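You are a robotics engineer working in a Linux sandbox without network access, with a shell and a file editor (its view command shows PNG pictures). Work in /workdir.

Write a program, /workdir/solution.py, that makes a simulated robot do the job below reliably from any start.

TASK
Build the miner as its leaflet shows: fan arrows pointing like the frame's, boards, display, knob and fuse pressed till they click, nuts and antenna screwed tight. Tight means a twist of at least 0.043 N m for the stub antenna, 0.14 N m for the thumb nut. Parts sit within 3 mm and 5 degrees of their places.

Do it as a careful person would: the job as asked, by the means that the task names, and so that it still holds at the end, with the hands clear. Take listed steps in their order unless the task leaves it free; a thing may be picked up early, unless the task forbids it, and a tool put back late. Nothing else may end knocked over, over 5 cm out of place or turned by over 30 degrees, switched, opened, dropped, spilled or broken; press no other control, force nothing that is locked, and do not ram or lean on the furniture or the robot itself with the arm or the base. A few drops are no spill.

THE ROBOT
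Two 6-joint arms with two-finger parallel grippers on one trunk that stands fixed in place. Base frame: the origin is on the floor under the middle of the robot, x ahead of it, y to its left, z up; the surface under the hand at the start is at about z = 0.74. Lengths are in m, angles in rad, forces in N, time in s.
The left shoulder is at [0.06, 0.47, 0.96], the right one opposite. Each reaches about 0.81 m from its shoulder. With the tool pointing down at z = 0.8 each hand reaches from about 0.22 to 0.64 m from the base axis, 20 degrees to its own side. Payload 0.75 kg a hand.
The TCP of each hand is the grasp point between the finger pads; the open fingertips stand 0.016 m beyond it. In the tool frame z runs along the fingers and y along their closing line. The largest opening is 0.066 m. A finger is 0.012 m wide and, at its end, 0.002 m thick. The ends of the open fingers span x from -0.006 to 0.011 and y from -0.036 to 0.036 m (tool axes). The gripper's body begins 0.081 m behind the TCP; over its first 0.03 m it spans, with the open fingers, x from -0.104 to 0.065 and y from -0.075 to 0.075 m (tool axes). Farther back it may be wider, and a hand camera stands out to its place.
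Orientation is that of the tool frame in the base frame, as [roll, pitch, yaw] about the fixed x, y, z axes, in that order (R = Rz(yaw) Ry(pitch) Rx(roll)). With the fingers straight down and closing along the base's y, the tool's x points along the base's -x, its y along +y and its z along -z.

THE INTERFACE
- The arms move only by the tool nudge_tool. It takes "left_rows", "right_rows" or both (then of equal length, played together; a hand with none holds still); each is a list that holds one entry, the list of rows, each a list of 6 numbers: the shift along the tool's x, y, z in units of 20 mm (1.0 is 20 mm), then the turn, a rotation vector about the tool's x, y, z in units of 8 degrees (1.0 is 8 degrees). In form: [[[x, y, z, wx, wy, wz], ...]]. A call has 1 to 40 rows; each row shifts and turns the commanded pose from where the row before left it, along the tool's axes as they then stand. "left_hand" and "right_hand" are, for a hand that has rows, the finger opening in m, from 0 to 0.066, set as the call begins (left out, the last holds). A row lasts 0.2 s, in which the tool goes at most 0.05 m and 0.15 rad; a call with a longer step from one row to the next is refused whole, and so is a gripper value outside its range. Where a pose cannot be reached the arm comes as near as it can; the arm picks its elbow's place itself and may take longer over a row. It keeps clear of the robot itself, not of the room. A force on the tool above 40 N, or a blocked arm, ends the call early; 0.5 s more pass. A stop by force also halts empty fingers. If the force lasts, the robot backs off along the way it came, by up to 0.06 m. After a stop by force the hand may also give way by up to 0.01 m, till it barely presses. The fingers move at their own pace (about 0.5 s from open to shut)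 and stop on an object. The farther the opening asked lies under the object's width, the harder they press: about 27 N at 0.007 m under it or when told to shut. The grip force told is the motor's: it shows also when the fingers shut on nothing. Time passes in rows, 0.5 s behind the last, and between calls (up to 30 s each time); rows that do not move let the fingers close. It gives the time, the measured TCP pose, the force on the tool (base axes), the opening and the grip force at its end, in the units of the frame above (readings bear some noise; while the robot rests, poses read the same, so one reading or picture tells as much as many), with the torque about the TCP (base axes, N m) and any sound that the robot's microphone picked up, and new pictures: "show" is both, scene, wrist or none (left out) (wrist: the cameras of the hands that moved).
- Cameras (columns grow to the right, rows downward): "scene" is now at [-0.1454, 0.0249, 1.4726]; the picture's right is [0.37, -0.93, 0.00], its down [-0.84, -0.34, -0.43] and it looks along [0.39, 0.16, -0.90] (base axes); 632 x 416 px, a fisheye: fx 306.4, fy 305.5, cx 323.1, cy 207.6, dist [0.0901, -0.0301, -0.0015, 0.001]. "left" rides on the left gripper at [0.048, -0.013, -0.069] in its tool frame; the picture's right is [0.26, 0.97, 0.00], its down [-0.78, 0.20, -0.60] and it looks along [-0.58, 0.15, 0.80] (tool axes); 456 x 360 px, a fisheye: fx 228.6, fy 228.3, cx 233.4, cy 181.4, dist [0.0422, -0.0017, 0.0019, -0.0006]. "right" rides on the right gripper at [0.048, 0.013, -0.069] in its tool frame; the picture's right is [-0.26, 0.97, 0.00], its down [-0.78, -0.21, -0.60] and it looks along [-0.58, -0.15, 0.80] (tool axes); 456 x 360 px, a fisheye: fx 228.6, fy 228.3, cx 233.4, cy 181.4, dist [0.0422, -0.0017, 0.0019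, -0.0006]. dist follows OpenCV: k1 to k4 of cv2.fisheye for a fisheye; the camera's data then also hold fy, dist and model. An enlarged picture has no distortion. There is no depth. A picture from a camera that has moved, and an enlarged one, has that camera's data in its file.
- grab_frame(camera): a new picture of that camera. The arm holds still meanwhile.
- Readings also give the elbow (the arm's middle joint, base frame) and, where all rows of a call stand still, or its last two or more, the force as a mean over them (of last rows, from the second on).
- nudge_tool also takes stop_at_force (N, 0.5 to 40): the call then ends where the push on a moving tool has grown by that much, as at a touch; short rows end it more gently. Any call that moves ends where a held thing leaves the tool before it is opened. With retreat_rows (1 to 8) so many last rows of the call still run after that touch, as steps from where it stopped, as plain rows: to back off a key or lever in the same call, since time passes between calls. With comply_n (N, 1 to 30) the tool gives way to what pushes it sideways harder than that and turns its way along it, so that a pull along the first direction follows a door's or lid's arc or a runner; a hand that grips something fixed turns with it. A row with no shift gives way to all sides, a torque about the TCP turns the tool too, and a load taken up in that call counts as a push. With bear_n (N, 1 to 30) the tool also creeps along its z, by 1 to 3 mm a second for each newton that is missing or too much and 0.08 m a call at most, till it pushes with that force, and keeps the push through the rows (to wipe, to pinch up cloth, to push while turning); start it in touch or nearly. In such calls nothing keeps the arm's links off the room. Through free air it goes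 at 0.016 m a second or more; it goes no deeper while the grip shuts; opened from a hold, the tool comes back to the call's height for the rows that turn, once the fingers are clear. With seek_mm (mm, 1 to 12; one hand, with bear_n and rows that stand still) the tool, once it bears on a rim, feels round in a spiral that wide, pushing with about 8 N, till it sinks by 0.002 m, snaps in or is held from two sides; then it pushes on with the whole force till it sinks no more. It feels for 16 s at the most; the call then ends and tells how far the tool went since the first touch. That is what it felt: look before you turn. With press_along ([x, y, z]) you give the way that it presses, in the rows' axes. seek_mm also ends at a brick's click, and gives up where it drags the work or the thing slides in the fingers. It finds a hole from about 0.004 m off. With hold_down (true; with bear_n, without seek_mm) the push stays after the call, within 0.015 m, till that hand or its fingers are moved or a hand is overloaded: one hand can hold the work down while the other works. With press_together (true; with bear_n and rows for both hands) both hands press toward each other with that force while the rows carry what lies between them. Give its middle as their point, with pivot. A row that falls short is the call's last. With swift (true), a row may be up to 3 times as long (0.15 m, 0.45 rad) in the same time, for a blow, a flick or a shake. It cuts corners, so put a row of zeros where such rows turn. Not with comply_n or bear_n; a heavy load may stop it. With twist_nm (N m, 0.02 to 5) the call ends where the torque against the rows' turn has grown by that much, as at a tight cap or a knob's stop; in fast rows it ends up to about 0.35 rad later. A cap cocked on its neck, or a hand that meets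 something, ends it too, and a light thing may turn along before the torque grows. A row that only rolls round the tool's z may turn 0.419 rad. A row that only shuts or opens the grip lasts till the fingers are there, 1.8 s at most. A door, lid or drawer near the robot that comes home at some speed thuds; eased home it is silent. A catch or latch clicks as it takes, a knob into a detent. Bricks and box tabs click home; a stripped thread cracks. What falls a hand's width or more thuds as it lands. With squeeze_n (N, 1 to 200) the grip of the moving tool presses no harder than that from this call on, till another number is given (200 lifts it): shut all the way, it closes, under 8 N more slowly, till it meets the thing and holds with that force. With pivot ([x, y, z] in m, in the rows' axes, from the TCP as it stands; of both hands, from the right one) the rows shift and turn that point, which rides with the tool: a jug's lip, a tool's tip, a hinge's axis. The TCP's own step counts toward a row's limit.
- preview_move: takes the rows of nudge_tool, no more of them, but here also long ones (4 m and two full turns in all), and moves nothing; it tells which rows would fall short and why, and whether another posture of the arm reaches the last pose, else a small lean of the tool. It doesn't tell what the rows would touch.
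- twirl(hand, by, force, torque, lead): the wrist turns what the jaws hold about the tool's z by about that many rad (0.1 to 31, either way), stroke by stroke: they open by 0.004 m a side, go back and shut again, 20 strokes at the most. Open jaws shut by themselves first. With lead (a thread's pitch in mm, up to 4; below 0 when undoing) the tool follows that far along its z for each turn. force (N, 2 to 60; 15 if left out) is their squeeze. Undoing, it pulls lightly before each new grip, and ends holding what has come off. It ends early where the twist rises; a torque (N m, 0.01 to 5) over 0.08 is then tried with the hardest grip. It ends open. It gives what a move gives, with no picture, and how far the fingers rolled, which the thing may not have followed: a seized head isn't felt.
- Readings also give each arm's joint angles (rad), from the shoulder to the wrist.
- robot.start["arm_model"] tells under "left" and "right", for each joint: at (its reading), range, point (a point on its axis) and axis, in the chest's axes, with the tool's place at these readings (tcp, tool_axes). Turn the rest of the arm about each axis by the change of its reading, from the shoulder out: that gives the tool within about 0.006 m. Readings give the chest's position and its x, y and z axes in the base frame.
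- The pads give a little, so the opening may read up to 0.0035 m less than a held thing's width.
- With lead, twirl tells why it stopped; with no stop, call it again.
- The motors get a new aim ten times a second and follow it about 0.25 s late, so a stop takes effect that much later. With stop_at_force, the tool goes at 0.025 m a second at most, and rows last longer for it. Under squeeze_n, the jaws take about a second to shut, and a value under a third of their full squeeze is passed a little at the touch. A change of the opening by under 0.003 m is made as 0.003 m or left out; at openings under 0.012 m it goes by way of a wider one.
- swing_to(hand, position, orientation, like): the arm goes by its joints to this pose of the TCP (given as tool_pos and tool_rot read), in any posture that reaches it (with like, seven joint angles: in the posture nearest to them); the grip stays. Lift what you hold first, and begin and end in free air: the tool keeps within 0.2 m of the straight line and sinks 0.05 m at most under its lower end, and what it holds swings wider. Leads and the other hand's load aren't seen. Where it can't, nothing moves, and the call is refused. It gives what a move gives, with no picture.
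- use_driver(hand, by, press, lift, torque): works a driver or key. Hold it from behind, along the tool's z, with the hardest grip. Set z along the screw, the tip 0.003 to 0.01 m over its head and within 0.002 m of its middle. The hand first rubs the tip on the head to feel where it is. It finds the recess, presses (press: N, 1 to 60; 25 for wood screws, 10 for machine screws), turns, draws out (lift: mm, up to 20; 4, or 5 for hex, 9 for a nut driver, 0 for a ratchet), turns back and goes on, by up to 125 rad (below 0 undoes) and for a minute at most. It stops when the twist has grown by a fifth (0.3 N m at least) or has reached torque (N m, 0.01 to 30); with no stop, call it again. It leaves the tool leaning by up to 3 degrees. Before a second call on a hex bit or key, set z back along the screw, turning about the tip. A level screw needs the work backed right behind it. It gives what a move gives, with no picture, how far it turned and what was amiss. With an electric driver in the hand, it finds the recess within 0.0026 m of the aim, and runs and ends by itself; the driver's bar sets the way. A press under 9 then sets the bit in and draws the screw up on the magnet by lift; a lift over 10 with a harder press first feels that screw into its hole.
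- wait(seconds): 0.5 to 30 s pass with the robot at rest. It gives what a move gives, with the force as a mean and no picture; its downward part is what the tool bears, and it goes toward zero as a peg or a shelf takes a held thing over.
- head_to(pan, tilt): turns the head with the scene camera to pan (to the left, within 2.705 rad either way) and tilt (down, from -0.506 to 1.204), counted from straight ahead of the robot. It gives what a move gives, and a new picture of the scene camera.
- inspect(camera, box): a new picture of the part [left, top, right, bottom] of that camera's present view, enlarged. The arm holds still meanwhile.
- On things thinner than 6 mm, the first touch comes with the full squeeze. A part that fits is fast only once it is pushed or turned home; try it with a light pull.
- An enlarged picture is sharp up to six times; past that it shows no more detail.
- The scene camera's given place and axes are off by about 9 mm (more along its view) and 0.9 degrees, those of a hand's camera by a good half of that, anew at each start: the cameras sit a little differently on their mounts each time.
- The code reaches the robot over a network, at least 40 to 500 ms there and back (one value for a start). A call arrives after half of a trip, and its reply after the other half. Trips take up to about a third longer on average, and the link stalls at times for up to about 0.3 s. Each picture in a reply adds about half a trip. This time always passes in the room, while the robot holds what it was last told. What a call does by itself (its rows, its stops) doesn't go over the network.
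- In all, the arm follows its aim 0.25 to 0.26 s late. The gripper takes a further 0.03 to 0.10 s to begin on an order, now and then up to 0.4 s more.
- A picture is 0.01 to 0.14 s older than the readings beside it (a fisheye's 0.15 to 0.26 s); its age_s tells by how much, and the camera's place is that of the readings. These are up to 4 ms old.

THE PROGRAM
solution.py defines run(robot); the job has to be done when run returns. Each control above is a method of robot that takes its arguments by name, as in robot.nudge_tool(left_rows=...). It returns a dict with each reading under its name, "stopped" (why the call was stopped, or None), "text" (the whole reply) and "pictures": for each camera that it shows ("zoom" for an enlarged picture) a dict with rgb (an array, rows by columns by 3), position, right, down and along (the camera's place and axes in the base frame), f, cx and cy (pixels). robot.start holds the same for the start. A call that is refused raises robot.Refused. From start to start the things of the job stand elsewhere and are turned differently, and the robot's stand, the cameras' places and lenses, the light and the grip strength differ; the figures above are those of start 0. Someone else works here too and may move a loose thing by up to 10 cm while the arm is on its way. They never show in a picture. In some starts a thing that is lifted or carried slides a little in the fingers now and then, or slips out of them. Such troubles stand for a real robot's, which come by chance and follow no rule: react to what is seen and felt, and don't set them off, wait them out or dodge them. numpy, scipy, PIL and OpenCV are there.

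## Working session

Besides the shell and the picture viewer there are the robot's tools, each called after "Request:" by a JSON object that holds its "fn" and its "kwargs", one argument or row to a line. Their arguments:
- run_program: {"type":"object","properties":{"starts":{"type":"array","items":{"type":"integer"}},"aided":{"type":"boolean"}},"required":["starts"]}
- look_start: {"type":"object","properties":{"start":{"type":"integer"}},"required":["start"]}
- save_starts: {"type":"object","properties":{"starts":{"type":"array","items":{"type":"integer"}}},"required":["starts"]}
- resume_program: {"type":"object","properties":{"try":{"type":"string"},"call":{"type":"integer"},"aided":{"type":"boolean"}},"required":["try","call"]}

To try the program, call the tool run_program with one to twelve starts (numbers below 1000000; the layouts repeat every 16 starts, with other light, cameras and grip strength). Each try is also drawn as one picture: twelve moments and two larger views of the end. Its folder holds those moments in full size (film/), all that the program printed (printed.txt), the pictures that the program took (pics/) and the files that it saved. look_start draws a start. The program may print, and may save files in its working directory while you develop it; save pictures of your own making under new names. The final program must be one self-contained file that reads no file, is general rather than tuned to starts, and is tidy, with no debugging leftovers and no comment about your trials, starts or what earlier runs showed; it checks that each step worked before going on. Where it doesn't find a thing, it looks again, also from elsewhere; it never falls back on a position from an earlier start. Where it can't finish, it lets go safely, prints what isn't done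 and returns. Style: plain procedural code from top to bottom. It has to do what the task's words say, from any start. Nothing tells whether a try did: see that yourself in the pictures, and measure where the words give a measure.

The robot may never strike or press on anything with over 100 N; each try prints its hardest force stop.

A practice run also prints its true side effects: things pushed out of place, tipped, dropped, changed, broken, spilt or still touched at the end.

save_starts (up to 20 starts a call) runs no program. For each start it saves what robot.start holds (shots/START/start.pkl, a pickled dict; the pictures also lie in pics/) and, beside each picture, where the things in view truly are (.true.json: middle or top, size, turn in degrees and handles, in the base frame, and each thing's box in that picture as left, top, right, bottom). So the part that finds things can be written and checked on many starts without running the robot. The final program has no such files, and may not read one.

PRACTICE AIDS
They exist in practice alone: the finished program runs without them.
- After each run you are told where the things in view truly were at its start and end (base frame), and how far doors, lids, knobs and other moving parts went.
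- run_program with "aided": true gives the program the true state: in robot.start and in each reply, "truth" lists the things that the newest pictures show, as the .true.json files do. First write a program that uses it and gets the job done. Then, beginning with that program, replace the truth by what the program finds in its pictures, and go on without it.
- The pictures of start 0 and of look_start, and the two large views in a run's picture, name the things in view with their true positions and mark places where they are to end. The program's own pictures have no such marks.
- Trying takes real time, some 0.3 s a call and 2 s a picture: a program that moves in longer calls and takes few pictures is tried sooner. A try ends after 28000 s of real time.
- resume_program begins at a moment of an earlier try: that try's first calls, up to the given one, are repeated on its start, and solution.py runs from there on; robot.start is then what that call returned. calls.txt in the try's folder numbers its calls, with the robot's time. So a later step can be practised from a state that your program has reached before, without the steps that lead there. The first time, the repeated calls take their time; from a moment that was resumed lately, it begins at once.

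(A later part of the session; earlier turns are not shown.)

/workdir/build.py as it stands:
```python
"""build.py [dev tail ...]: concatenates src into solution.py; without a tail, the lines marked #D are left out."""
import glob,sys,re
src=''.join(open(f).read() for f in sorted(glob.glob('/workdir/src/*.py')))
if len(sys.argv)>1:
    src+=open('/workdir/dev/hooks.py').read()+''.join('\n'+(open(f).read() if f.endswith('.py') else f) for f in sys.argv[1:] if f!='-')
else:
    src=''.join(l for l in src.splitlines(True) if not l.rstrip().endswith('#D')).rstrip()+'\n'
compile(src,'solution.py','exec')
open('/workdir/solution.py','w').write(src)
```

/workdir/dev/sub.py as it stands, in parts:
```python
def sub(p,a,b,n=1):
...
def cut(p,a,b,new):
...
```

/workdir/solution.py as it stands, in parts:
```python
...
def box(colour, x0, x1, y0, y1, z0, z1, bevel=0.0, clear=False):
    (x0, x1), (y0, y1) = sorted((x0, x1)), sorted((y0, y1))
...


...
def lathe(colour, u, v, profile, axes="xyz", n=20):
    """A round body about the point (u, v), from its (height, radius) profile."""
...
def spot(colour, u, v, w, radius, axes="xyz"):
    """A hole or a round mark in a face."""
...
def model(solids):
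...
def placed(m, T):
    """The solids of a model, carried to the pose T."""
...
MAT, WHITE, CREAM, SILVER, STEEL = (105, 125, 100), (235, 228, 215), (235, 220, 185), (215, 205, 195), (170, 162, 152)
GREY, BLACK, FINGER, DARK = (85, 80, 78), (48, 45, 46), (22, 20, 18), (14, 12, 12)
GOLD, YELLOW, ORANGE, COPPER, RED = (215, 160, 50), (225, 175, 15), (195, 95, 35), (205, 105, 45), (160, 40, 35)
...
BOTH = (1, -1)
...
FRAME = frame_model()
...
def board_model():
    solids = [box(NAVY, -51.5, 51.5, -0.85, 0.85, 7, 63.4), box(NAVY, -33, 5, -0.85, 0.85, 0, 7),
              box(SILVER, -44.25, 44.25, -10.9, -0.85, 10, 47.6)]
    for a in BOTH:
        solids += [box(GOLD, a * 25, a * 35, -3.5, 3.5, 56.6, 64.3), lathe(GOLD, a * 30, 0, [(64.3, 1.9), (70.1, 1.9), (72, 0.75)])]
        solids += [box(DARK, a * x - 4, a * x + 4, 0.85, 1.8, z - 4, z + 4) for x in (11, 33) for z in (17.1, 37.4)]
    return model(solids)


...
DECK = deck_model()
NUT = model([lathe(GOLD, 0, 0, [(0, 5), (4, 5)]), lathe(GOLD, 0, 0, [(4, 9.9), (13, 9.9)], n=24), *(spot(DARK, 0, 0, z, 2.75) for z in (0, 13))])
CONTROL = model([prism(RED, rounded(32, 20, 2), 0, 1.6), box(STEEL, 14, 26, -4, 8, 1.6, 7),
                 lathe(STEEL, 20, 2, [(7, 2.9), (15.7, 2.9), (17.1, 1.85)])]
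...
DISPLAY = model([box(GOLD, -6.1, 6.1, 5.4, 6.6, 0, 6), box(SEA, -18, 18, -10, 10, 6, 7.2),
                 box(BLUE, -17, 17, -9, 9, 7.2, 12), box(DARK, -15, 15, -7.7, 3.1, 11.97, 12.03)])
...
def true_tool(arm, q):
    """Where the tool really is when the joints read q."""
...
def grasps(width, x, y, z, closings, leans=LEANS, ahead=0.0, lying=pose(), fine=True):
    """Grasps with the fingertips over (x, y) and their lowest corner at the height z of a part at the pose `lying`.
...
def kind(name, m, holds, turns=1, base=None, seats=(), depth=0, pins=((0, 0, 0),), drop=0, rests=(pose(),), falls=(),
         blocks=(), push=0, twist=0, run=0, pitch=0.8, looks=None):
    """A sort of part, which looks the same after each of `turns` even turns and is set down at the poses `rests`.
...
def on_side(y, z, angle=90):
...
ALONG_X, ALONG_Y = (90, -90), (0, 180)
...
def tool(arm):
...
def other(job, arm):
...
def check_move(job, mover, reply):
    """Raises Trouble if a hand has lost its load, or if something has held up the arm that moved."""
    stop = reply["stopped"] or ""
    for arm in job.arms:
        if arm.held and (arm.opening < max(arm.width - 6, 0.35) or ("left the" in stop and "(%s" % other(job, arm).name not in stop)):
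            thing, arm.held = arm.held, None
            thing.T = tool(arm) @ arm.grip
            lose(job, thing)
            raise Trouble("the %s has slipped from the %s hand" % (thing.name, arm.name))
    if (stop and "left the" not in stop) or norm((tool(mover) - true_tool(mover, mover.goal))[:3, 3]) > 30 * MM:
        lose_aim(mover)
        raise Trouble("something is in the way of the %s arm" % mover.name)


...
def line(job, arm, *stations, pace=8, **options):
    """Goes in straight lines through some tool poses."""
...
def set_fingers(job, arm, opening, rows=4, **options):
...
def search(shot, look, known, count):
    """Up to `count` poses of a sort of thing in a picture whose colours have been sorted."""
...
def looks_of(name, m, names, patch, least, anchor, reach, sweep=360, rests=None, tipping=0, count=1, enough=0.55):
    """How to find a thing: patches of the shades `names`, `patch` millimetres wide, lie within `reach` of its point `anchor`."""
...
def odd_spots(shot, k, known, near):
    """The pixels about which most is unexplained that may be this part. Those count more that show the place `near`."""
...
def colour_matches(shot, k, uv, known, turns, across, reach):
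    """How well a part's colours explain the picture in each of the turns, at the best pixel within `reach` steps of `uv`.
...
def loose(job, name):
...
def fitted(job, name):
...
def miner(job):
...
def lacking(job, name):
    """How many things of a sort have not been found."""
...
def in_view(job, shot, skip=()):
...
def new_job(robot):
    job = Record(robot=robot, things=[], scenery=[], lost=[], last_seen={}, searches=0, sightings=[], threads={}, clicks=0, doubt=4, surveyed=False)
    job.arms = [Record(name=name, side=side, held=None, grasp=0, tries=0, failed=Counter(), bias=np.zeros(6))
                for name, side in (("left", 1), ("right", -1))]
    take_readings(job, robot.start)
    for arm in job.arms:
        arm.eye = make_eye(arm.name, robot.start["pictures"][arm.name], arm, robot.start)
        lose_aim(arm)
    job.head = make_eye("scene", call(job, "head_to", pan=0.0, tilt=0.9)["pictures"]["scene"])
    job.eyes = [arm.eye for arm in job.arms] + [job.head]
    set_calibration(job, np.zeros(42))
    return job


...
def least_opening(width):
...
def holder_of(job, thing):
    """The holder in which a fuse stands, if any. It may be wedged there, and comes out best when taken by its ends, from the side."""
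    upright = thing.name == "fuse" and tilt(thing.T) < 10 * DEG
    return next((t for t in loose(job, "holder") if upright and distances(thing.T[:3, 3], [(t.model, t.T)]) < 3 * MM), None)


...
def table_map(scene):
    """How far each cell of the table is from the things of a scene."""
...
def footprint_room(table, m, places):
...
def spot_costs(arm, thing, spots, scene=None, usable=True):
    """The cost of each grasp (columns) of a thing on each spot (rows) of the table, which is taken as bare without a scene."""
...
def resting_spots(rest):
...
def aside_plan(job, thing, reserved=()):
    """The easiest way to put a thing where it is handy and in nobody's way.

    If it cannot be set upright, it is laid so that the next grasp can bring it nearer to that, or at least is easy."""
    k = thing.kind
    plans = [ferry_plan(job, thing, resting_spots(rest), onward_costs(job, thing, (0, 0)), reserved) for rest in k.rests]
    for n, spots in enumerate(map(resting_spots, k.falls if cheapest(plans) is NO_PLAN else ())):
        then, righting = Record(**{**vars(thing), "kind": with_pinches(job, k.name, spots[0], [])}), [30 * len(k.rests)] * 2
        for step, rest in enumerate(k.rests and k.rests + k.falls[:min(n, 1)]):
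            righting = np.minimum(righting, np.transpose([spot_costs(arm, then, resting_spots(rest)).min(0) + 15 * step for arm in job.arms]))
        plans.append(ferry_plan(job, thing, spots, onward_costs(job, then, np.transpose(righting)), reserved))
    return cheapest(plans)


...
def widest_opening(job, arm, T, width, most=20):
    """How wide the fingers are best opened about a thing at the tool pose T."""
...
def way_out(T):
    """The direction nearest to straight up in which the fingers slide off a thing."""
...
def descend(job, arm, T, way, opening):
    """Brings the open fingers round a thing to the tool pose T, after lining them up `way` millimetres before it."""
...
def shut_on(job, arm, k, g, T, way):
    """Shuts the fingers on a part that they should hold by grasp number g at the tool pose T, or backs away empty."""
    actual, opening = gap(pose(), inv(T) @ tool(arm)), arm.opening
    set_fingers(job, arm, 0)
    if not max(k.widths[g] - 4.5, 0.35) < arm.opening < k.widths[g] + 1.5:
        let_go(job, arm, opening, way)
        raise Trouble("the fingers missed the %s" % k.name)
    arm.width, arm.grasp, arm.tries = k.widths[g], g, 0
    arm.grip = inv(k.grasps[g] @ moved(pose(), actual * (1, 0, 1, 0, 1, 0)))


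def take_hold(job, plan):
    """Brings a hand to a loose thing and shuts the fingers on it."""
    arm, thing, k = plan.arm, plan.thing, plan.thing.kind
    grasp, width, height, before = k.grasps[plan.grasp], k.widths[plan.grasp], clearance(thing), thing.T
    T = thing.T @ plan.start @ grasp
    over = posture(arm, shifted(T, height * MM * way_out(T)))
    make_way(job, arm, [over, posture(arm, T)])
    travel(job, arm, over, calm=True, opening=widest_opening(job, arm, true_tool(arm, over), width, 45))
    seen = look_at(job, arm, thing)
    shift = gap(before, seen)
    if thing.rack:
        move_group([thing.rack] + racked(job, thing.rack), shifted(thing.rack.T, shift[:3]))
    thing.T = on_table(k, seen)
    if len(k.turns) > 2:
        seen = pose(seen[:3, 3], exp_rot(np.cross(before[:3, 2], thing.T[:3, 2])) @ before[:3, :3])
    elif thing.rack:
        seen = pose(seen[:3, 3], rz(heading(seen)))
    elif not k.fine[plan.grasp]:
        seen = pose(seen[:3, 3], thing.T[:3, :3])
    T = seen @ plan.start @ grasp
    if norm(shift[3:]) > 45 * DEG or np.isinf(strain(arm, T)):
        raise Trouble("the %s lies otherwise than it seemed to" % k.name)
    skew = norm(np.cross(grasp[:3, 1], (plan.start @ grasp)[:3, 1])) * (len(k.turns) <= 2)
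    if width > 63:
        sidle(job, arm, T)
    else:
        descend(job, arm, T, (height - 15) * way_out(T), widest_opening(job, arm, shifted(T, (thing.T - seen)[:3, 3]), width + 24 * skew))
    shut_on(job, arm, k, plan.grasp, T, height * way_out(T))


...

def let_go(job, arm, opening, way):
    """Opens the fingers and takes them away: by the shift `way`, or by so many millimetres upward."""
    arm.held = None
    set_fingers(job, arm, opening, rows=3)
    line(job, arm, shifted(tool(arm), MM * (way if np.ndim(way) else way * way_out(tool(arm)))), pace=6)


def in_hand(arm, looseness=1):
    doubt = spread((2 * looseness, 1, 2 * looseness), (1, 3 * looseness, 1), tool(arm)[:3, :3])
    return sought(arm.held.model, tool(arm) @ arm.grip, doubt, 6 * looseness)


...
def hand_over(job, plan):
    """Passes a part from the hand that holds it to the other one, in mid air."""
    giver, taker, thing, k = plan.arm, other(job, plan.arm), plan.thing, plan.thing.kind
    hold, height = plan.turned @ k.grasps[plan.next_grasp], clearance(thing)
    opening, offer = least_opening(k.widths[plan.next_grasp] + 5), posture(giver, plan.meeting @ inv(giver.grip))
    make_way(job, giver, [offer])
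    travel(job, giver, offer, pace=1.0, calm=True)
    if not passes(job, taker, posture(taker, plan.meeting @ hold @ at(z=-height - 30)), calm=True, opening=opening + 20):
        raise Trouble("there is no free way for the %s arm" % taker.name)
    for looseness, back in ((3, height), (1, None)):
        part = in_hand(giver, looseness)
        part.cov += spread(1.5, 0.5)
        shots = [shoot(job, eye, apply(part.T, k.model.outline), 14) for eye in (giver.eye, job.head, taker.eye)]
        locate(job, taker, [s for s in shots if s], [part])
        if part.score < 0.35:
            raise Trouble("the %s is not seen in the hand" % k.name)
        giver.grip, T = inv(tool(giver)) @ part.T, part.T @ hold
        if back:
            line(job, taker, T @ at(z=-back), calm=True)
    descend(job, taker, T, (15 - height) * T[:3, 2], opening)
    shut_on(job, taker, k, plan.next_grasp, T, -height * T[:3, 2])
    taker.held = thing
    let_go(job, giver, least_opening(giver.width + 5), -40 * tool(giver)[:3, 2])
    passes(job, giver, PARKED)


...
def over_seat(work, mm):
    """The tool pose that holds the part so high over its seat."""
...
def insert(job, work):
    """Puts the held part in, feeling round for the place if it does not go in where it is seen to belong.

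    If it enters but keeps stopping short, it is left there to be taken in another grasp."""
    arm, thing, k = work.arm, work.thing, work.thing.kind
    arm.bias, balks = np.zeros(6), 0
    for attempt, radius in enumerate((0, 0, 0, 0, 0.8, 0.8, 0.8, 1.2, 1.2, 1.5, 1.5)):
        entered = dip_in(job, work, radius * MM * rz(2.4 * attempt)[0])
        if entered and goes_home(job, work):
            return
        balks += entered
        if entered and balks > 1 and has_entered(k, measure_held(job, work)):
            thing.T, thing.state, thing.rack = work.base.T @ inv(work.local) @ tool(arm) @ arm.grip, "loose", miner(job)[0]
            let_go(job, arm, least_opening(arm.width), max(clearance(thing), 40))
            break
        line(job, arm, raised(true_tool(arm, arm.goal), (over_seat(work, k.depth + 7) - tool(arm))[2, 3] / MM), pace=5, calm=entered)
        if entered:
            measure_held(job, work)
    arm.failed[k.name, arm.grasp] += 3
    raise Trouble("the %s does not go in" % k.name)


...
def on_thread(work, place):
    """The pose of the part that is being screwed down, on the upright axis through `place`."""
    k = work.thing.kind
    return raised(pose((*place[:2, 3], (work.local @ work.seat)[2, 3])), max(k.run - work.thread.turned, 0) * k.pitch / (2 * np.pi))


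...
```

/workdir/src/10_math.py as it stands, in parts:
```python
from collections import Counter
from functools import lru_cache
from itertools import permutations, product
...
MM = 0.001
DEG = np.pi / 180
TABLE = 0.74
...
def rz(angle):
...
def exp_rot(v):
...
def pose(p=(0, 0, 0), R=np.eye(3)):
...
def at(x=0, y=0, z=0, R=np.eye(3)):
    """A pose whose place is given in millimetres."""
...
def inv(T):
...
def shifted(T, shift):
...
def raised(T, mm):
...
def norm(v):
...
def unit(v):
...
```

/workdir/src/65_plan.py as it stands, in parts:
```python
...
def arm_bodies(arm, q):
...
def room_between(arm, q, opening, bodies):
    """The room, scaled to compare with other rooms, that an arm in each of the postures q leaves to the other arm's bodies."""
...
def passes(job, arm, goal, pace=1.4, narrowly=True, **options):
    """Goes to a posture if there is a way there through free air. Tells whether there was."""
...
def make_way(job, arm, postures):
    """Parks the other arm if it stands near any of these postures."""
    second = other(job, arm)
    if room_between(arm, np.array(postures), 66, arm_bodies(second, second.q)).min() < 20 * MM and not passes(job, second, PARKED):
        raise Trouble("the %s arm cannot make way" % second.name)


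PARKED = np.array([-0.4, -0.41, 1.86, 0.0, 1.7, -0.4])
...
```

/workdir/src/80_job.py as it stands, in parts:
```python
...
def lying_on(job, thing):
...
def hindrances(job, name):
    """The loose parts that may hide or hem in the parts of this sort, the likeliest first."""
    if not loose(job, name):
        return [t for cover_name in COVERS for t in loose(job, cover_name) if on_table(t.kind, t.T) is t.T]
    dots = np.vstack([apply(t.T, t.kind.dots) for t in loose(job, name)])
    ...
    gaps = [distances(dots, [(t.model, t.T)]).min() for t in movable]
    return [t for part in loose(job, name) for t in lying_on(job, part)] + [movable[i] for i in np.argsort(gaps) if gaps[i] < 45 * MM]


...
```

```bash
cd /workdir; cat src/67_fallen.py; sed -n 80,200p src/68_stock.py; sed -n 55,76p src/72_choose.py; sed -n 370,400p src/72_choose.py; sed -n 1,8p src/65_plan.py;  sed -n 98,104p src/66_find.py; sed -n 168,171p src/66_find.py; sed -n 63,71p src/52_kinds.py
```

```text
# ---------------------------------------------------------------- finding a part that has fallen, however it lies

@lru_cache(None)
def orientations(turns):
    """The ways to lie, a sixteenth of a circle apart, of a thing that looks the same after each of so many even turns."""
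    step = np.pi / 8
    ups = [ry(slope) @ rz(a) for slope in np.arange(9) * step
           for a in np.linspace(0, 2 * np.pi / turns, max(1, 4 * round(4 * np.sin(slope)) // turns), endpoint=False)]
    return np.array([rz(yaw) @ up for up in ups for yaw in np.arange(16) * step])


def lattice(low, high, step):
    return np.mgrid[low[1]:high[1]:step, low[0]:high[0]:step][::-1].transpose(1, 2, 0)


def resemblance(seen, expected):
    """How well colours in a balanced picture go with those of models, which are purer and know no shadows."""
    hue = 0.75 * chroma(expected) + 0.25 * chroma(MAT)
    off = norm(chroma(seen) - hue) / (0.06 + 0.25 * norm(hue - chroma(PALETTE["grey"])))
    light = np.log((seen.mean(-1) + 4) / (np.mean(expected, -1) + 4)) + 0.15
    return np.float32(1 / (1 + (off ** 2 + (light / 0.6) ** 2) ** 2 / 4))


def backdrop_at(shot, uv, known, place=None):
    """The colours at some pixels, how well the known things explain them, and whether they can tell about a thing at `place`."""
    depth, colour, _ = cast(known, shot, uv.reshape(-1, 2))
    u, v = np.moveaxis(np.clip(uv, 0, shot.size - 1).astype(int), -1, 0)
    telling = (uv >= 0).all(-1) & (uv < shot.size).all(-1) & ~shot.backdrop[v, u] & ~shot.robot[v, u]
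    if place is not None:
        telling &= depth.reshape(u.shape) > apply(inv(shot.T), place)[2] - 15 * MM
    seen, colour = shot.balanced[v, u], colour.reshape(*u.shape, 3)
    return Record(seen=seen, known=np.maximum(resemblance(seen, colour), resemblance(seen, 0.5 * colour)), telling=telling)


def gain(ground, colour):
    return (resemblance(ground.seen, colour) - ground.known) * ground.telling


def explained(shot, k, T, known):
    """How much of a picture a part at the pose T explains, as a share of its size squared."""
    uv = pixel_grid(shot, k.looks, T, 1500).astype(float)
    _, colour, owner = cast([(k.looks, T), *known], shot, uv)
    if not np.any(owner == 0):
        return 0.0
    share = gain(backdrop_at(shot, uv[owner == 0], known), colour[owner == 0]).sum() / len(uv)
    return share * np.prod(np.ptp(uv, axis=0)) * (grain(shot, T[:3, 3]) / k.size) ** 2


def odd_spots(shot, k, known, near):
    """The pixels about which most is unexplained that may be this part. Those count more that show the place `near`."""
    step = min(k.size / 12, 3)
    uv = lattice((0, 0), shot.size, step / shot.grain)
    ground, places = backdrop_at(shot, uv, known), on_level(shot, uv.reshape(-1, 2), TABLE).reshape(*uv.shape[:2], 3)
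    odd = np.max([gain(ground, 0.75 * colour) for colour in np.unique([s.colour for s in k.looks.solids], axis=0)], axis=0)
    odd = cv2.morphologyEx(odd.clip(0), cv2.MORPH_OPEN, np.ones((2, 2)))
    odd *= (places[..., 0] > 0.15) & (places[..., 0] < 0.8) & (np.abs(places[..., 1]) < 0.66)
    density = cv2.GaussianBlur(odd, (0, 0), k.size / step / 6)
    peaks = (density >= cv2.dilate(density, np.ones((int(k.size / step / 2) | 1,) * 2))) & (density > 0.04)
    worth = density[peaks] / (1 + (norm(places[peaks][:, :2] - near[:2]) / 0.15) ** 2)
    return uv[peaks][np.argsort(-worth)[:min(3, np.sum(worth > 0.3 * worth.max(initial=0)))]]


def lying_at(shot, k, uv, R, known):
    """The pose, turned by R, in which a part seen at a pixel just touches the table or the known things."""
    lowest = ((k.dots - k.model.middle) @ R[2]).min()
    middles = on_level(shot, np.tile(uv, (33, 1)), TABLE - lowest + np.arange(0, 130, 4) * MM)
    T = pose(middles, R) @ pose(-k.model.middle)
    return T[np.argmax(distances(carried(T, k.dots[::len(k.dots) // 60 + 1]), known).min(1) > -k.size * MM / 20)]


def colour_matches(shot, k, uv, known, turns, across, reach):
    """How well a part's colours explain the picture in each of the turns, at the best pixel within `reach` steps of `uv`.

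    The part's size is `across` steps."""
    place = on_level(shot, uv, TABLE + k.size * MM / 5)[0]
    step, half = k.size / across / grain(shot, place), across // 2 + 1.5
    ground = backdrop_at(shot, lattice(uv - (half + reach) * step, uv + (half + reach + 0.5) * step, step), known, place)
    own, gains, matches = lattice(uv - half * step, uv + (half + 0.5) * step, step), {}, []
    for R in turns:
        _, colour, owner = cast([(k.looks, pose(place, R) @ pose(-k.model.middle))], shot, own.reshape(-1, 2))
        code, score = np.where(owner == 0, np.c_[1.5 * np.log(colour.sum(1)), 6 * chroma(colour)].round() @ (1e4, 100, 1), 0), 0
        for n, first, count in zip(*np.unique(code, return_index=True, return_counts=True)):
            if n > 0:
                gains[n] = gains[n] if n in gains else gain(ground, colour[first])
                score = score + cv2.filter2D(gains[n], -1, np.float32(code == n).reshape(own.shape[:2]), anchor=(0, 0))[:2 * reach + 1, :2 * reach + 1]
        best = np.unravel_index(np.argmax(score), (2 * reach + 1,) * 2)
        matches.append(Record(score=np.max(score), uv=uv + step * (np.array(best[::-1]) - reach), R=R))
    return sorted(matches, key=lambda m: -m.score)


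def rough_poses(shot, k, known, near):
    """The poses in which a part's colours explain the picture best."""
    matches = [m for uv in odd_spots(shot, k, known, near) for m in colour_matches(shot, k, uv, known, orientations(len(k.turns)), 28, 10)]
    matches, ways = sorted(matches, key=lambda m: -m.score)[:30], np.r_[np.zeros((1, 3)), np.eye(3), -np.eye(3)]
    for angle, count in ((11, 30), (8, 24), (5, 18)):
        matches = [colour_matches(shot, k, m.uv, known, [exp_rot(way * angle * DEG) @ m.R for way in ways], 44, 3)[0] for m in matches[:count]] + matches[count:]
        matches[:count] = sorted(matches[:count], key=lambda m: -m.score)
    return [lying_at(shot, k, m.uv, m.R, known) for m in matches]


def pulled_in(shot, k, T, known, pixels_per_size, looseness=1.0):
    """The pose near T that fits the picture's edges, with a mark for the edges and the colours that it explains."""
    doubt = spread(k.size / 15, 8) * looseness ** 2
    for count in pixels_per_size:
        found = snap(k.looks, T, coarse(shot, T[:3, 3], k.size / count), T, doubt, 4, known, count=250)
        T = found.T
    found.mark = max(found.score - 0.2, 0) * np.sqrt(found.extent / MM / k.size * max(explained(shot, k, T, known), 0))
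    return found


def apart(k, A, B):
    """How far a part at one pose is from looking as it does at another."""
    corners = apply(A, k.model.outline)
    return norm(carried(B @ k.turns, k.model.outline) - corners).max(1).min()


def leaders(k, found, count):
    """The best of the found poses, without those that are nearly the same as a better one."""
    best = []
    for f in sorted(found, key=lambda f: -f.mark):
        if len(best) < count and all(apart(k, f.T, b.T) > k.size * MM / 10 for b in best):
            best.append(f)
    return best


def fallen_poses(shot, k, known, near):
    """The likeliest poses of a fallen part in a picture whose colours have been sorted, with their marks."""
    shot.robot = cover(shot, known[:3])
    found = [pulled_in(shot, k, T, known, (25, 35, 45)) for T in rough_poses(shot, k, known, near)]
    steps = np.random.default_rng(0).normal(size=(12, 6)) @ np.sqrt(spread(k.size / 40, 8))
    for _ in range(2):
        for f in leaders(k, found, 3):
            nearby = [moved(f.T @ pose(k.model.middle), step) @ pose(-k.model.middle) for step in steps]
            found += [pulled_in(shot, k, T, known, (35, 35, 45)) for T in nearby]
    return leaders(k, [pulled_in(shot, k, f.T, known, (45, 90, 90, 180)) for f in leaders(k, found, 10)], 5)
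    """Takes over a new pose of the first of some things that stand together on the table."""
    change = pose((*T[:2, 3], 0), rz(heading(T) - heading(group[0].T))) @ pose((*-group[0].T[:2, 3], 0))
    for thing in group:
        thing.T = change @ thing.T


def check_group(job, shot, group):
    """Follows things that stand together, as the miner's or a rack's do, if they have been pushed elsewhere."""
    origin, known = group[0].T, in_view(job, shot, group)
    look = looks_of("", model([s for t in group for s in placed(t.model, inv(origin) @ t.T)]), "", 0, 0, (0, 0, 0), 120, enough=0.42)
    found = judged(shot, look, slid(shot, look, origin, 12, known)[1], known)
    if found.mark < look.enough:
        found = max(found, best_pose(shot, look, pixels(shot, origin[:3, 3]), known), key=lambda f: f.mark)
    log('  group', group[0].name, mmdeg(gap(origin, found.T)), found.mark)  #D
    if found.mark > 0.3 and norm(apply(found.T, look.model.outline) - apply(origin, look.model.outline)).max() > 6 * MM:
        move_group(group, found.T)
        job.doubt = 10


def racks(job):
    return [t for t in job.things if t.state == "fixed"]


def niches(job, k):
    """The empty places in the racks and in the miner that a part of this sort can drop into, each with its rack."""
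    places = [(rack.T @ T, rack) for rack in racks(job) for name, T in RACKED[rack.name][1] if name == k.name]
    places += [(raised(base.T @ seat, 3 * bool(k.push or k.twist)), miner(job)[0]) for base in fitted(job, k.base) for seat in k.seats]
    return [(T, rack) for T, rack in places if all(norm((t.T - T)[:3, 3]) > 8 * MM for t in job.things if t.name == k.name)]


def check_niches(job, shot, k):
    for T, rack in niches(job, k):
        found = fit(k.model, T, spread(2, 1.5), shot, 5, in_view(job, shot))
        log('   niche', k.name, mmdeg(gap(T, found.T)), round(found.score, 2), found.count)  #D
        if lacking(job, k.name) and found.score > 0.45 and found.count > 60 and norm((found.T - T)[:3, 3]) < 6 * MM:
            job.things.append(new_thing(k.name, T))
            job.things[-1].rack = rack


def add_missing(job, shot):
    """Adds the things that a picture shows standing as they should, except for those that are known to have fallen."""
    for k in KINDS.values():
        if not k.rests and lacking(job, k.name) and k.name not in job.lost:
            check_niches(job, shot, k)
    for name, look in LOOKS.items():
        for T in search(shot, look, in_view(job, shot), lacking(job, name)) if lacking(job, name) and name not in job.lost else ():
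            job.things.append(new_thing(name, T))
            if name in RACKED:
                unpack(job, job.things[-1])


def unpack(job, rack):
    """Takes a rack apart into itself and the parts that stand in it."""
    rack.model, parts = RACKED[rack.name]
    rack.T, rack.state = pose((*rack.T[:2, 3], TABLE), rz(heading(rack.T))), "fixed"
    for name, T in parts:
        job.things.append(new_thing(name, rack.T @ T))
        job.things[-1].rack = rack


def walls(outline, leaflet):
    """Tall boxes behind those sides of an outline that face the robot. The leaflet leans back; stacked cartons may jut out."""
    boxes = []
    for a, b in zip(outline, np.roll(outline, -1, axis=0)):
        length, along = norm(b - a) / MM, unit(b - a)
        if length > 30 and along[1] < -0.6:
            boxes.append((model([box(WHITE, 0, length, 0 if leaflet else -8, 120, 0, 280)]),
                          pose((*a, TABLE), rz(np.arctan2(along[1], along[0])) @ rx(-18 * DEG * leaflet))))
    return boxes


def map_the_rest(job, shot):
    """Puts boxes round whatever else stands on the mat, and notes the places that the picture does not make clear."""
    places = np.moveaxis(np.mgrid[0.2:0.84:0.004, -0.66:0.66:0.004, TABLE:TABLE + 0.5][..., 0], 0, -1)
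    uv = pixels(shot, places).astype(np.float32)
    mat, red, hidden = (cv2.remap(mask.astype(np.uint8), uv, None, cv2.INTER_NEAREST)
                        for mask in (shot.shades == 0, shot.shades == SHADES.index("red"), cover(shot, in_view(job, shot))))
    table = cv2.fillConvexPoly(np.zeros_like(mat), cv2.convexHull(cv2.findNonZero(cv2.erode(mat, np.ones((5, 5))))), 1)
    strange = cv2.morphologyEx(table & ~mat & ~hidden & 1, cv2.MORPH_OPEN, np.ones((3, 3)))
    job.scenery, job.strange = [], []
    for contour in cv2.findContours(strange, cv2.RETR_EXTERNAL, cv2.CHAIN_APPROX_SIMPLE)[0]:
        points = places[contour[:, 0, 1], contour[:, 0, 0], :2].astype(np.float32)
        if points[:, 0].max() > 0.78:
            leaflet = cv2.mean(red, cv2.drawContours(np.zeros_like(red), [contour], 0, 1, -1))[0] < 0.1
            job.scenery += walls(cv2.approxPolyDP(cv2.convexHull(points), 0.008, True)[:, 0], leaflet)
        else:
            (x, y), (length, width), angle = cv2.minAreaRect(points / np.float32(MM))
            job.scenery.append((model([box(WHITE, -length / 2, length / 2, -width / 2, width / 2, 0, 12)]), at(x, y, TABLE / MM, rz(angle * DEG))))
            job.strange.append((x * MM, y * MM, TABLE))
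    blind = raised(pose(places[::5, ::5][(table & hidden)[::5, ::5] > 0]), 8)[:, :3, 3]
    job.blind = blind[(distances(blind, obstacles(job)) > 8 * MM) & (np.abs(blind[:, 0] - 0.5) < 0.25)]


def survey(job):
    """Parks the arms and brings the list of things up to date by the head's camera."""
    park(job)
    shot = sort_colours(panorama(job))
    groups = [[rack] + racked(job, rack) for rack in racks(job)]
    for group in filter(None, groups + [miner(job)]):
        check_group(job, shot, group)
    check_known(job, shot)
    add_missing(job, shot)
    map_the_rest(job, shot)
    log_survey(job, shot)  #D
    while job.lost:
        if lacking(job, job.lost[0]):
            find_fallen(job, KINDS[job.lost[0]], shot)
            map_the_rest(job, shot)
        del job.lost[0]
    for thing in [t for t in job.things if t.tumbled and t.state == "loose"]:
        thing.kind = with_pinches(job, thing.name, thing.T, [] if on_its_end(thing) else obstacles(job, [thing]))
    job.surveyed = True


def look_around(job, name):
    """Looks with the hands' cameras where the head sees badly, till no thing of this sort is lacking."""
    likely = job.strange + [apply(T, KINDS[name].model.middle) for T, _ in (niches(job, KINDS[name]) if name in KINDS else ())]
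    places = np.array([*np.repeat(np.reshape(likely, (-1, 3)), 20, axis=0), *job.blind])
    while len(places) and lacking(job, name):
        near = norm(places[:, None] - places) < 0.1
        near = near[near.sum(1).argmax()]
                yield across @ (high - low), pose(R=R) @ at(*-(low + high) / 2), x, heights.max(), heights.min()


def with_pinches(job, name, T, scene):
    """A sort of part with more grasps, which suit the way it lies at the pose T and go as deep as there is room."""
    k, holds = KINDS[name], []
    for width, lying, x, top, bottom in pinch_sites(k, T):
        depths = DEPTHS[DEPTHS < top - bottom + 6]
        ways = np.array([[G for G, *_ in grasps(width, x, 0, top - depth, ALONG_Y, STEEP_LEANS, lying=lying)] for depth in depths])
        for way in ways.swapaxes(0, 1):
            depth = 0
            if (T @ way[0])[2, 2] < -0.4:
                round_hand = hand_room(job.arms[0], T @ way, least_opening(width), scene)
                from_part = distances(carried(way, hand_dots(1, round(width + 1))[0]), [(k.model, pose())]).min(-1)
                depth = max(depths[np.logical_and.accumulate((round_hand > 0.4 * MM) & (from_part > -0.3 * MM))], default=0)
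            G = way[np.argmax(depths == depth)]
            off_centre = abs(lying[0, :3] @ ((G @ FINGERTIPS)[:3, 3] - k.model.middle)) / (40 * MM)
            holds.append((G, width, False, 2 + off_centre + (max(5 - depth, 0) / 1.5) ** 2 if depth > 0 else np.inf))
    more = {field: np.concatenate([vars(k)[field], values]) for field, values in zip(("grasps", "widths", "fine", "extra"), zip(*holds))}
    log('  pinches', name, Counter([round(h[1], 1) for h in holds if np.isfinite(h[3])]))  #D
    return Record(**{**vars(k), **more, "off_table": {}})

    total = np.zeros(len(places))
    for k in list(KINDS.values())[1:]:
        seats = (places[:, None] @ seats_on_frame(k)).reshape(-1, 4, 4)
        plain = Record(**{**vars(k), "turns": k.turns[:2]})
        costs = 1.5 * np.stack([seat_costs(arm, plain, seats).min(1).reshape(len(places), len(k.seats), -1) for arm in job.arms], 2)
        picks = [np.array([pick_costs(job, arm, t, []).min(0) for arm in job.arms]) for t in job.things if t.kind is k]
        picks += [np.array([[FERRY_COST], [0.0]])] * (len(k.seats) - len(picks))
        each = [(costs + (np.minimum(p, p.min() + FERRY_COST + 1) if k.rests else p)).min((2, 3)) for p in picks]
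        total += np.min([sum(np.minimum(e[:, n], 100) for e, n in zip(each, order))
                         for order in permutations(range(len(k.seats)))], axis=0)
    return total


MINER = model([box(BLACK, -85, 85, -48, 48, 0, 100), box(BLACK, -38, 34, -36, 34, 100, 115), box(BLACK, -71, -57, 17, 31, 100, 146)])


def can_take(job, thing, scene, ways=1):
    return sum(np.isfinite(pick_costs(job, arm, thing, scene)).sum() for arm in job.arms) >= ways


def work_place(job, frame):
    """Where the frame is best built on, and the loose parts that have to be moved first. Its own place is the first in line."""
    parts = [t for t in job.things if t is not frame and t.kind and t.kind.rests]
    fixed = obstacles(job, parts + [frame])
    places = table_spots(np.arange(0.26, 0.47, 0.02), np.arange(-0.08, 0.17, 0.02), 24)
    places = np.r_[frame.T[None], places[footprint_room(table_map(fixed), FRAME, places) > 20 * MM]]
    room = footprint_room(table_map(fixed), FRAME, places)
    near = np.array([footprint_room(table_map([(t.model, t.T)]), FRAME, places) < 30 * MM for t in parts]).reshape(-1, len(places))
    near[:, 0] = False
    picks = [pick_costs(job, arm, frame).min(0) for arm in job.arms]
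    least = work_costs(job, places) + (np.maximum(45 * MM - room, 0) / (15 * MM)) ** 2 + 4 * near.sum(0)
# ---------------------------------------------------------------- keeping clear

STAND = model([box(DARK, -300, 185, -700, 700, 700, 835)]
              + [box(DARK, -100, x, s * 470 - y, s * 470 + y, 800, z) for s in BOTH for x, y, z in ((185, 65, 915), (155, 112, 915))])
LINK = model([box(DARK, -30, 330, -32, 32, -32, 32)])
FAR = 50 * MM


    wanted = [SHADES.index(name) for name in look.shades]
    mask = np.isin(shot.shades, wanted) & ~cover(shot, known, wanted) & ~shot.backdrop
    k = max(1, int(look.patch / shot.grain / 8))
    small = cv2.resize(np.dstack([mask, shot.shades == 0]).astype(np.float32), None, fx=1 / k, fy=1 / k, interpolation=cv2.INTER_AREA)
    width = look.patch / shot.grain / k
    density = cv2.GaussianBlur(small[..., 0], (0, 0), 0.4 * width)
    mat = cv2.GaussianBlur(small[..., 1], (0, 0), width + 6 / shot.grain / k)

RACKED = {"board rack": (BOARD_RACK, [("hash board", at(0, y + 0.7, 5, rx(2.8 * DEG))) for y in (-36, 0, 36)]),
          "panel rack": (PANEL_RACK, [("fan guard", at(0, y, 5)) for y in (-42, -14)] + [("side panel", at(0, y, 5)) for y in (14, 42)])}

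         + grasps(6, -10, 6, 2.6, ALONG_Y, LEANS[7:], fine=False), 1, "deck", [at(-6, -16, 8.4)], 4.1,
         ((-28, 16, 0), (28, -16, 0)), push=30, blocks=[("yz", -32, 32, -20, 20, 0, 1.6)]),
    kind("display", DISPLAY, grasps(36, 0, 3, 4.5, ALONG_X) + grasps(20, 0, -2.8, 1.5, ALONG_Y, lying=DISPLAY_AT_REST, fine=False),
         1, "control board", [at(-10, 0, 3.2)], 5.6, ((-6, 6, 0), (6, 6, 0)), rests=(DISPLAY_AT_REST,), push=30,
         falls=(on_side(0, 12, 180),), blocks=[("xyz", -18, 18, -10, 10, 6, 12)]),
    kind("knob", KNOB, grasps(15.8, 0, 0, 3, (0,), ahead=1), 18, "control board", [at(20, 2, 8)], 9.1, push=30,
         falls=(on_end(7, 7.9), on_side(0, 13.6, 180)), blocks=[("y", -0.5, 0.5, -7.9, 7.9, 0, 13.3), ("z", -5, 5, -5, 5, 0, 13.6)]),
    kind("antenna", ANTENNA, grasps(12.6, 0, 0, 11, (0,), ahead=1.5), 18, "deck", [at(-64, 24, 5)], 5.3, twist=0.043, run=18,
         falls=(on_end(20, 6.4),), blocks=[("y", -0.5, 0.5, -6.3, 6.3, 2, 32)]),
```

```bash
cd /workdir; python3 - <<'EOF'
exec(open('dev/sub.py').read())
sub('10','from collections import Counter\n','''"""Builds the miner in the order of its leaflet.

All things are described as a few coloured solids, and are found and measured by fitting these to the pictures.
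The errors of the arms and cameras are learnt first. The frame is then put where both hands reach it, and each part
is picked, regripped if need be, lined up over its seat by all three cameras, put in, and checked. After a mishap
the hands get clear, the table is surveyed anew, and the job goes on from there.

Poses are 4 x 4 matrices in the base frame, in metres; sizes of parts and short moves are given in millimetres.
"""
from collections import Counter
''')
sub('30',"[box(GOLD, a * 25, a * 35, -3.5, 3.5, 56.6, 64.3), lathe(","[box(GOLD, a * 25, a * 35, -3.5, 3.5, 56.6, 64.3),\n                   lathe(")
sub('30',"(13, 9.9)], n=24), *(spot(","(13, 9.9)], n=24),\n             *(spot(")
sub('52','''    kind("display", DISPLAY, grasps(36, 0, 3, 4.5, ALONG_X) + grasps(20''','''    kind("display", DISPLAY, grasps(36, 0, 3, 4.5, ALONG_X)
         + grasps(20''')
sub('52','''on_side(0, 13.6, 180)), blocks=[("y"''','''on_side(0, 13.6, 180)),
         blocks=[("y"''')
sub('55','''        if arm.held and (arm.opening < max(arm.width - 6, 0.35) or ("left the" in stop and "(%s" % other(job, arm).name not in stop)):
''','''        told = "left the" in stop and "(" + other(job, arm).name not in stop
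        if arm.held and (told or arm.opening < max(arm.width - 6, 0.35)):
''')
sub('65',"800, z) for s in BOTH for x, y, z in","800, z)\n                 for s in BOTH for x, y, z in")
sub('65','''    if room_between(arm, np.array(postures), 66, arm_bodies(second, second.q)).min() < 20 * MM and not passes(job, second, PARKED):
''','''    room = room_between(arm, np.array(postures), 66, arm_bodies(second, second.q)).min()
    if room < 20 * MM and not passes(job, second, PARKED):
''')
sub('66','''    small = cv2.resize(np.dstack([mask, shot.shades == 0]).astype(np.float32), None, fx=1 / k, fy=1 / k, interpolation=cv2.INTER_AREA)
''','''    layers = np.dstack([mask, shot.shades == 0]).astype(np.float32)
    small = cv2.resize(layers, None, fx=1 / k, fy=1 / k, interpolation=cv2.INTER_AREA)
''')
sub('66','''for y in (-42, -14)] + [("side panel"''','''for y in (-42, -14)]
                         + [("side panel"''')
sub('67','''                score = score + cv2.filter2D(gains[n], -1, np.float32(code == n).reshape(own.shape[:2]), anchor=(0, 0))[:2 * reach + 1, :2 * reach + 1]
''','''                patch = np.float32(code == n).reshape(own.shape[:2])
                score = score + cv2.filter2D(gains[n], -1, patch, anchor=(0, 0))[:2 * reach + 1, :2 * reach + 1]
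''')
sub('67','''    matches = [m for uv in odd_spots(shot, k, known, near) for m in colour''','''    matches = [m for uv in odd_spots(shot, k, known, near)
               for m in colour''')
sub('67','''        matches = [colour_matches(shot, k, m.uv, known, [exp_rot(way * angle * DEG) @ m.R for way in ways], 44, 3)[0] for m in matches[:count]] + matches[count:]
        matches[:count] = sorted(matches[:count], key=lambda m: -m.score)
''','''        finer = [colour_matches(shot, k, m.uv, known, [exp_rot(way * angle * DEG) @ m.R for way in ways], 44, 3)[0]
                 for m in matches[:count]]
        matches[:count] = sorted(finer, key=lambda m: -m.score)
''')
sub('68','''    look = looks_of("", model([s for t in group for s in placed(t.model, inv(origin) @ t.T)]), "", 0, 0, (0, 0, 0), 120, enough=0.42)
''','''    whole = model([s for t in group for s in placed(t.model, inv(origin) @ t.T)])
    look = looks_of("", whole, "", 0, 0, (0, 0, 0), 120, enough=0.42)
''')
sub('68',"miner(job)[0]) for base in fitted(job, k.base) for seat in k.seats]","miner(job)[0])\n               for base in fitted(job, k.base) for seat in k.seats]")
sub('68','''        for T in search(shot, look, in_view(job, shot), lacking(job, name)) if lacking(job, name) and name not in job.lost else ():
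''','''        if not lacking(job, name) or name in job.lost:
            continue
        for T in search(shot, look, in_view(job, shot), lacking(job, name)):
''')
sub('68','''            job.scenery.append((model([box(WHITE, -length / 2, length / 2, -width / 2, width / 2, 0, 12)]), at(x, y, TABLE / MM, rz(angle * DEG))))
''','''            block = model([box(WHITE, -length / 2, length / 2, -width / 2, width / 2, 0, 12)])
            job.scenery.append((block, at(x, y, TABLE / MM, rz(angle * DEG))))
''')
sub('70',"threads={}, clicks=0, doubt=4,","threads={}, clicks=0,\n                 doubt=4,")
sub('72',"STEEP_LEANS, lying=lying)] for depth in depths])","STEEP_LEANS, lying=lying)]\n                         for depth in depths])")
sub('72','''    more = {field: np.concatenate([vars(k)[field], values]) for field, values in zip(("grasps", "widths", "fine", "extra"), zip(*holds))}
''','''    fields = ("grasps", "widths", "fine", "extra")
    more = {field: np.concatenate([vars(k)[field], values]) for field, values in zip(fields, zip(*holds))}
''')
sub('72','''if any. It may be wedged there, and comes out best when taken by its ends, from the side."""''','''if any. A fuse that sits tight there is taken by its ends, from the side."""''')
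sub('72','''            righting = np.minimum(righting, np.transpose([spot_costs(arm, then, resting_spots(rest)).min(0) + 15 * step for arm in job.arms]))
''','''            costs = [spot_costs(arm, then, resting_spots(rest)).min(0) + 15 * step for arm in job.arms]
            righting = np.minimum(righting, np.transpose(costs))
''')
sub('72',"reshape(len(places), len(k.seats), -1) for arm in job.arms], 2)","reshape(len(places), len(k.seats), -1)\n                                for arm in job.arms], 2)")
sub('72',"100, 115), box(BLACK, -71","100, 115),\n               box(BLACK, -71")
sub('72','''    near = np.array([footprint_room(table_map([(t.model, t.T)]), FRAME, places) < 30 * MM for t in parts]).reshape(-1, len(places))
''','''    near = np.reshape([footprint_room(table_map([(t.model, t.T)]), FRAME, places) for t in parts], (-1, len(places))) < 30 * MM
''')
sub('75','''        descend(job, arm, T, (height - 15) * way_out(T), widest_opening(job, arm, shifted(T, (thing.T - seen)[:3, 3]), width + 24 * skew))
''','''        opening = widest_opening(job, arm, shifted(T, (thing.T - seen)[:3, 3]), width + 24 * skew)
        descend(job, arm, T, (height - 15) * way_out(T), opening)
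''')
sub('75','''        line(job, arm, raised(true_tool(arm, arm.goal), (over_seat(work, k.depth + 7) - tool(arm))[2, 3] / MM), pace=5, calm=entered)
''','''        rise = (over_seat(work, k.depth + 7) - tool(arm))[2, 3] / MM
        line(job, arm, raised(true_tool(arm, arm.goal), rise), pace=5, calm=entered)
''')
sub('75','''    return raised(pose((*place[:2, 3], (work.local @ work.seat)[2, 3])), max(k.run - work.thread.turned, 0) * k.pitch / (2 * np.pi))
''','''    height = max(k.run - work.thread.turned, 0) * k.pitch / (2 * np.pi)
    return raised(pose((*place[:2, 3], (work.local @ work.seat)[2, 3])), height)
''')
sub('80','''    return [t for part in loose(job, name) for t in lying_on(job, part)] + [movable[i] for i in np.argsort(gaps) if gaps[i] < 45 * MM]
''','''    beside = [movable[i] for i in np.argsort(gaps) if gaps[i] < 45 * MM]
    return [t for part in loose(job, name) for t in lying_on(job, part)] + beside
''')
cut('75','def let_go','def in_hand','''def let_go(job, arm, opening, mm, way=None):
    """Opens the fingers and takes them so many millimetres away: upward, unless another `way` is given."""
    arm.held = None
    set_fingers(job, arm, opening, rows=3)
    line(job, arm, shifted(tool(arm), mm * MM * (way_out(tool(arm)) if way is None else way)), pace=6)


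''')
sub('75',"        let_go(job, arm, opening, way)\n","        let_go(job, arm, opening, norm(way), unit(way))\n")
sub('75',"least_opening(giver.width + 5), -40 * tool(giver)[:3, 2])","least_opening(giver.width + 5), 40, -tool(giver)[:3, 2])")
EOF
python3 - <<'EOF'
import re,glob
for f in glob.glob('/workdir/src/*.py'):
    s=open(f).read(); t=s.rstrip('\n')+'\n'+('\n' if not f.endswith('80_job.py') else '')
    if not f.endswith('10_math.py'): t='\n'+t.lstrip('\n')
    open(f,'w').write(t)
EOF
python3 build.py; python3 dev/lint.py; awk 'length>130' solution.py | wc -l; python3 - <<'EOF'
import re
s=open('/workdir/solution.py').read()
print([m.start() for m in re.finditer(r'\n\n\n\n',s)], re.findall(r'.*\n\n?# -----.*',s)[:3])
EOF
sed -n 125,140p src/65_plan.py; python3 -m pyflakes solution.py 2>&1 | head; python3 -m pycodestyle --max-line-length=130 solution.py 2>&1 | head
```

```text
undefined []
unused []
0
[] ['\n\n# ---------------------------------------------------------------- poses', '\n\n# ---------------------------------------------------------------- solids (given in millimetres)', "\n\n# ---------------------------------------------------------------- the things' shapes and colours"]
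        passes(job, other(job, arm), PARKED)
        if not passes(job, arm, goal, **options):
            raise Trouble("there is no free way for the %s arm" % arm.name)


def make_way(job, arm, postures):
    """Parks the other arm if it stands near any of these postures."""
    second = other(job, arm)
    room = room_between(arm, np.array(postures), 66, arm_bodies(second, second.q)).min()
    if room < 20 * MM and not passes(job, second, PARKED):
        raise Trouble("the %s arm cannot make way" % second.name)


PARKED = np.array([-0.4, -0.41, 1.86, 0.0, 1.7, -0.4])
python3.13: No module named pyflakes
python3.13: No module named pycodestyle
```

```bash
cd /workdir; rm -rf /tmp/src_103; cp -r src /tmp/src_103; python3 build.py "run = guarded(run)"
```

```text
(no output)
```

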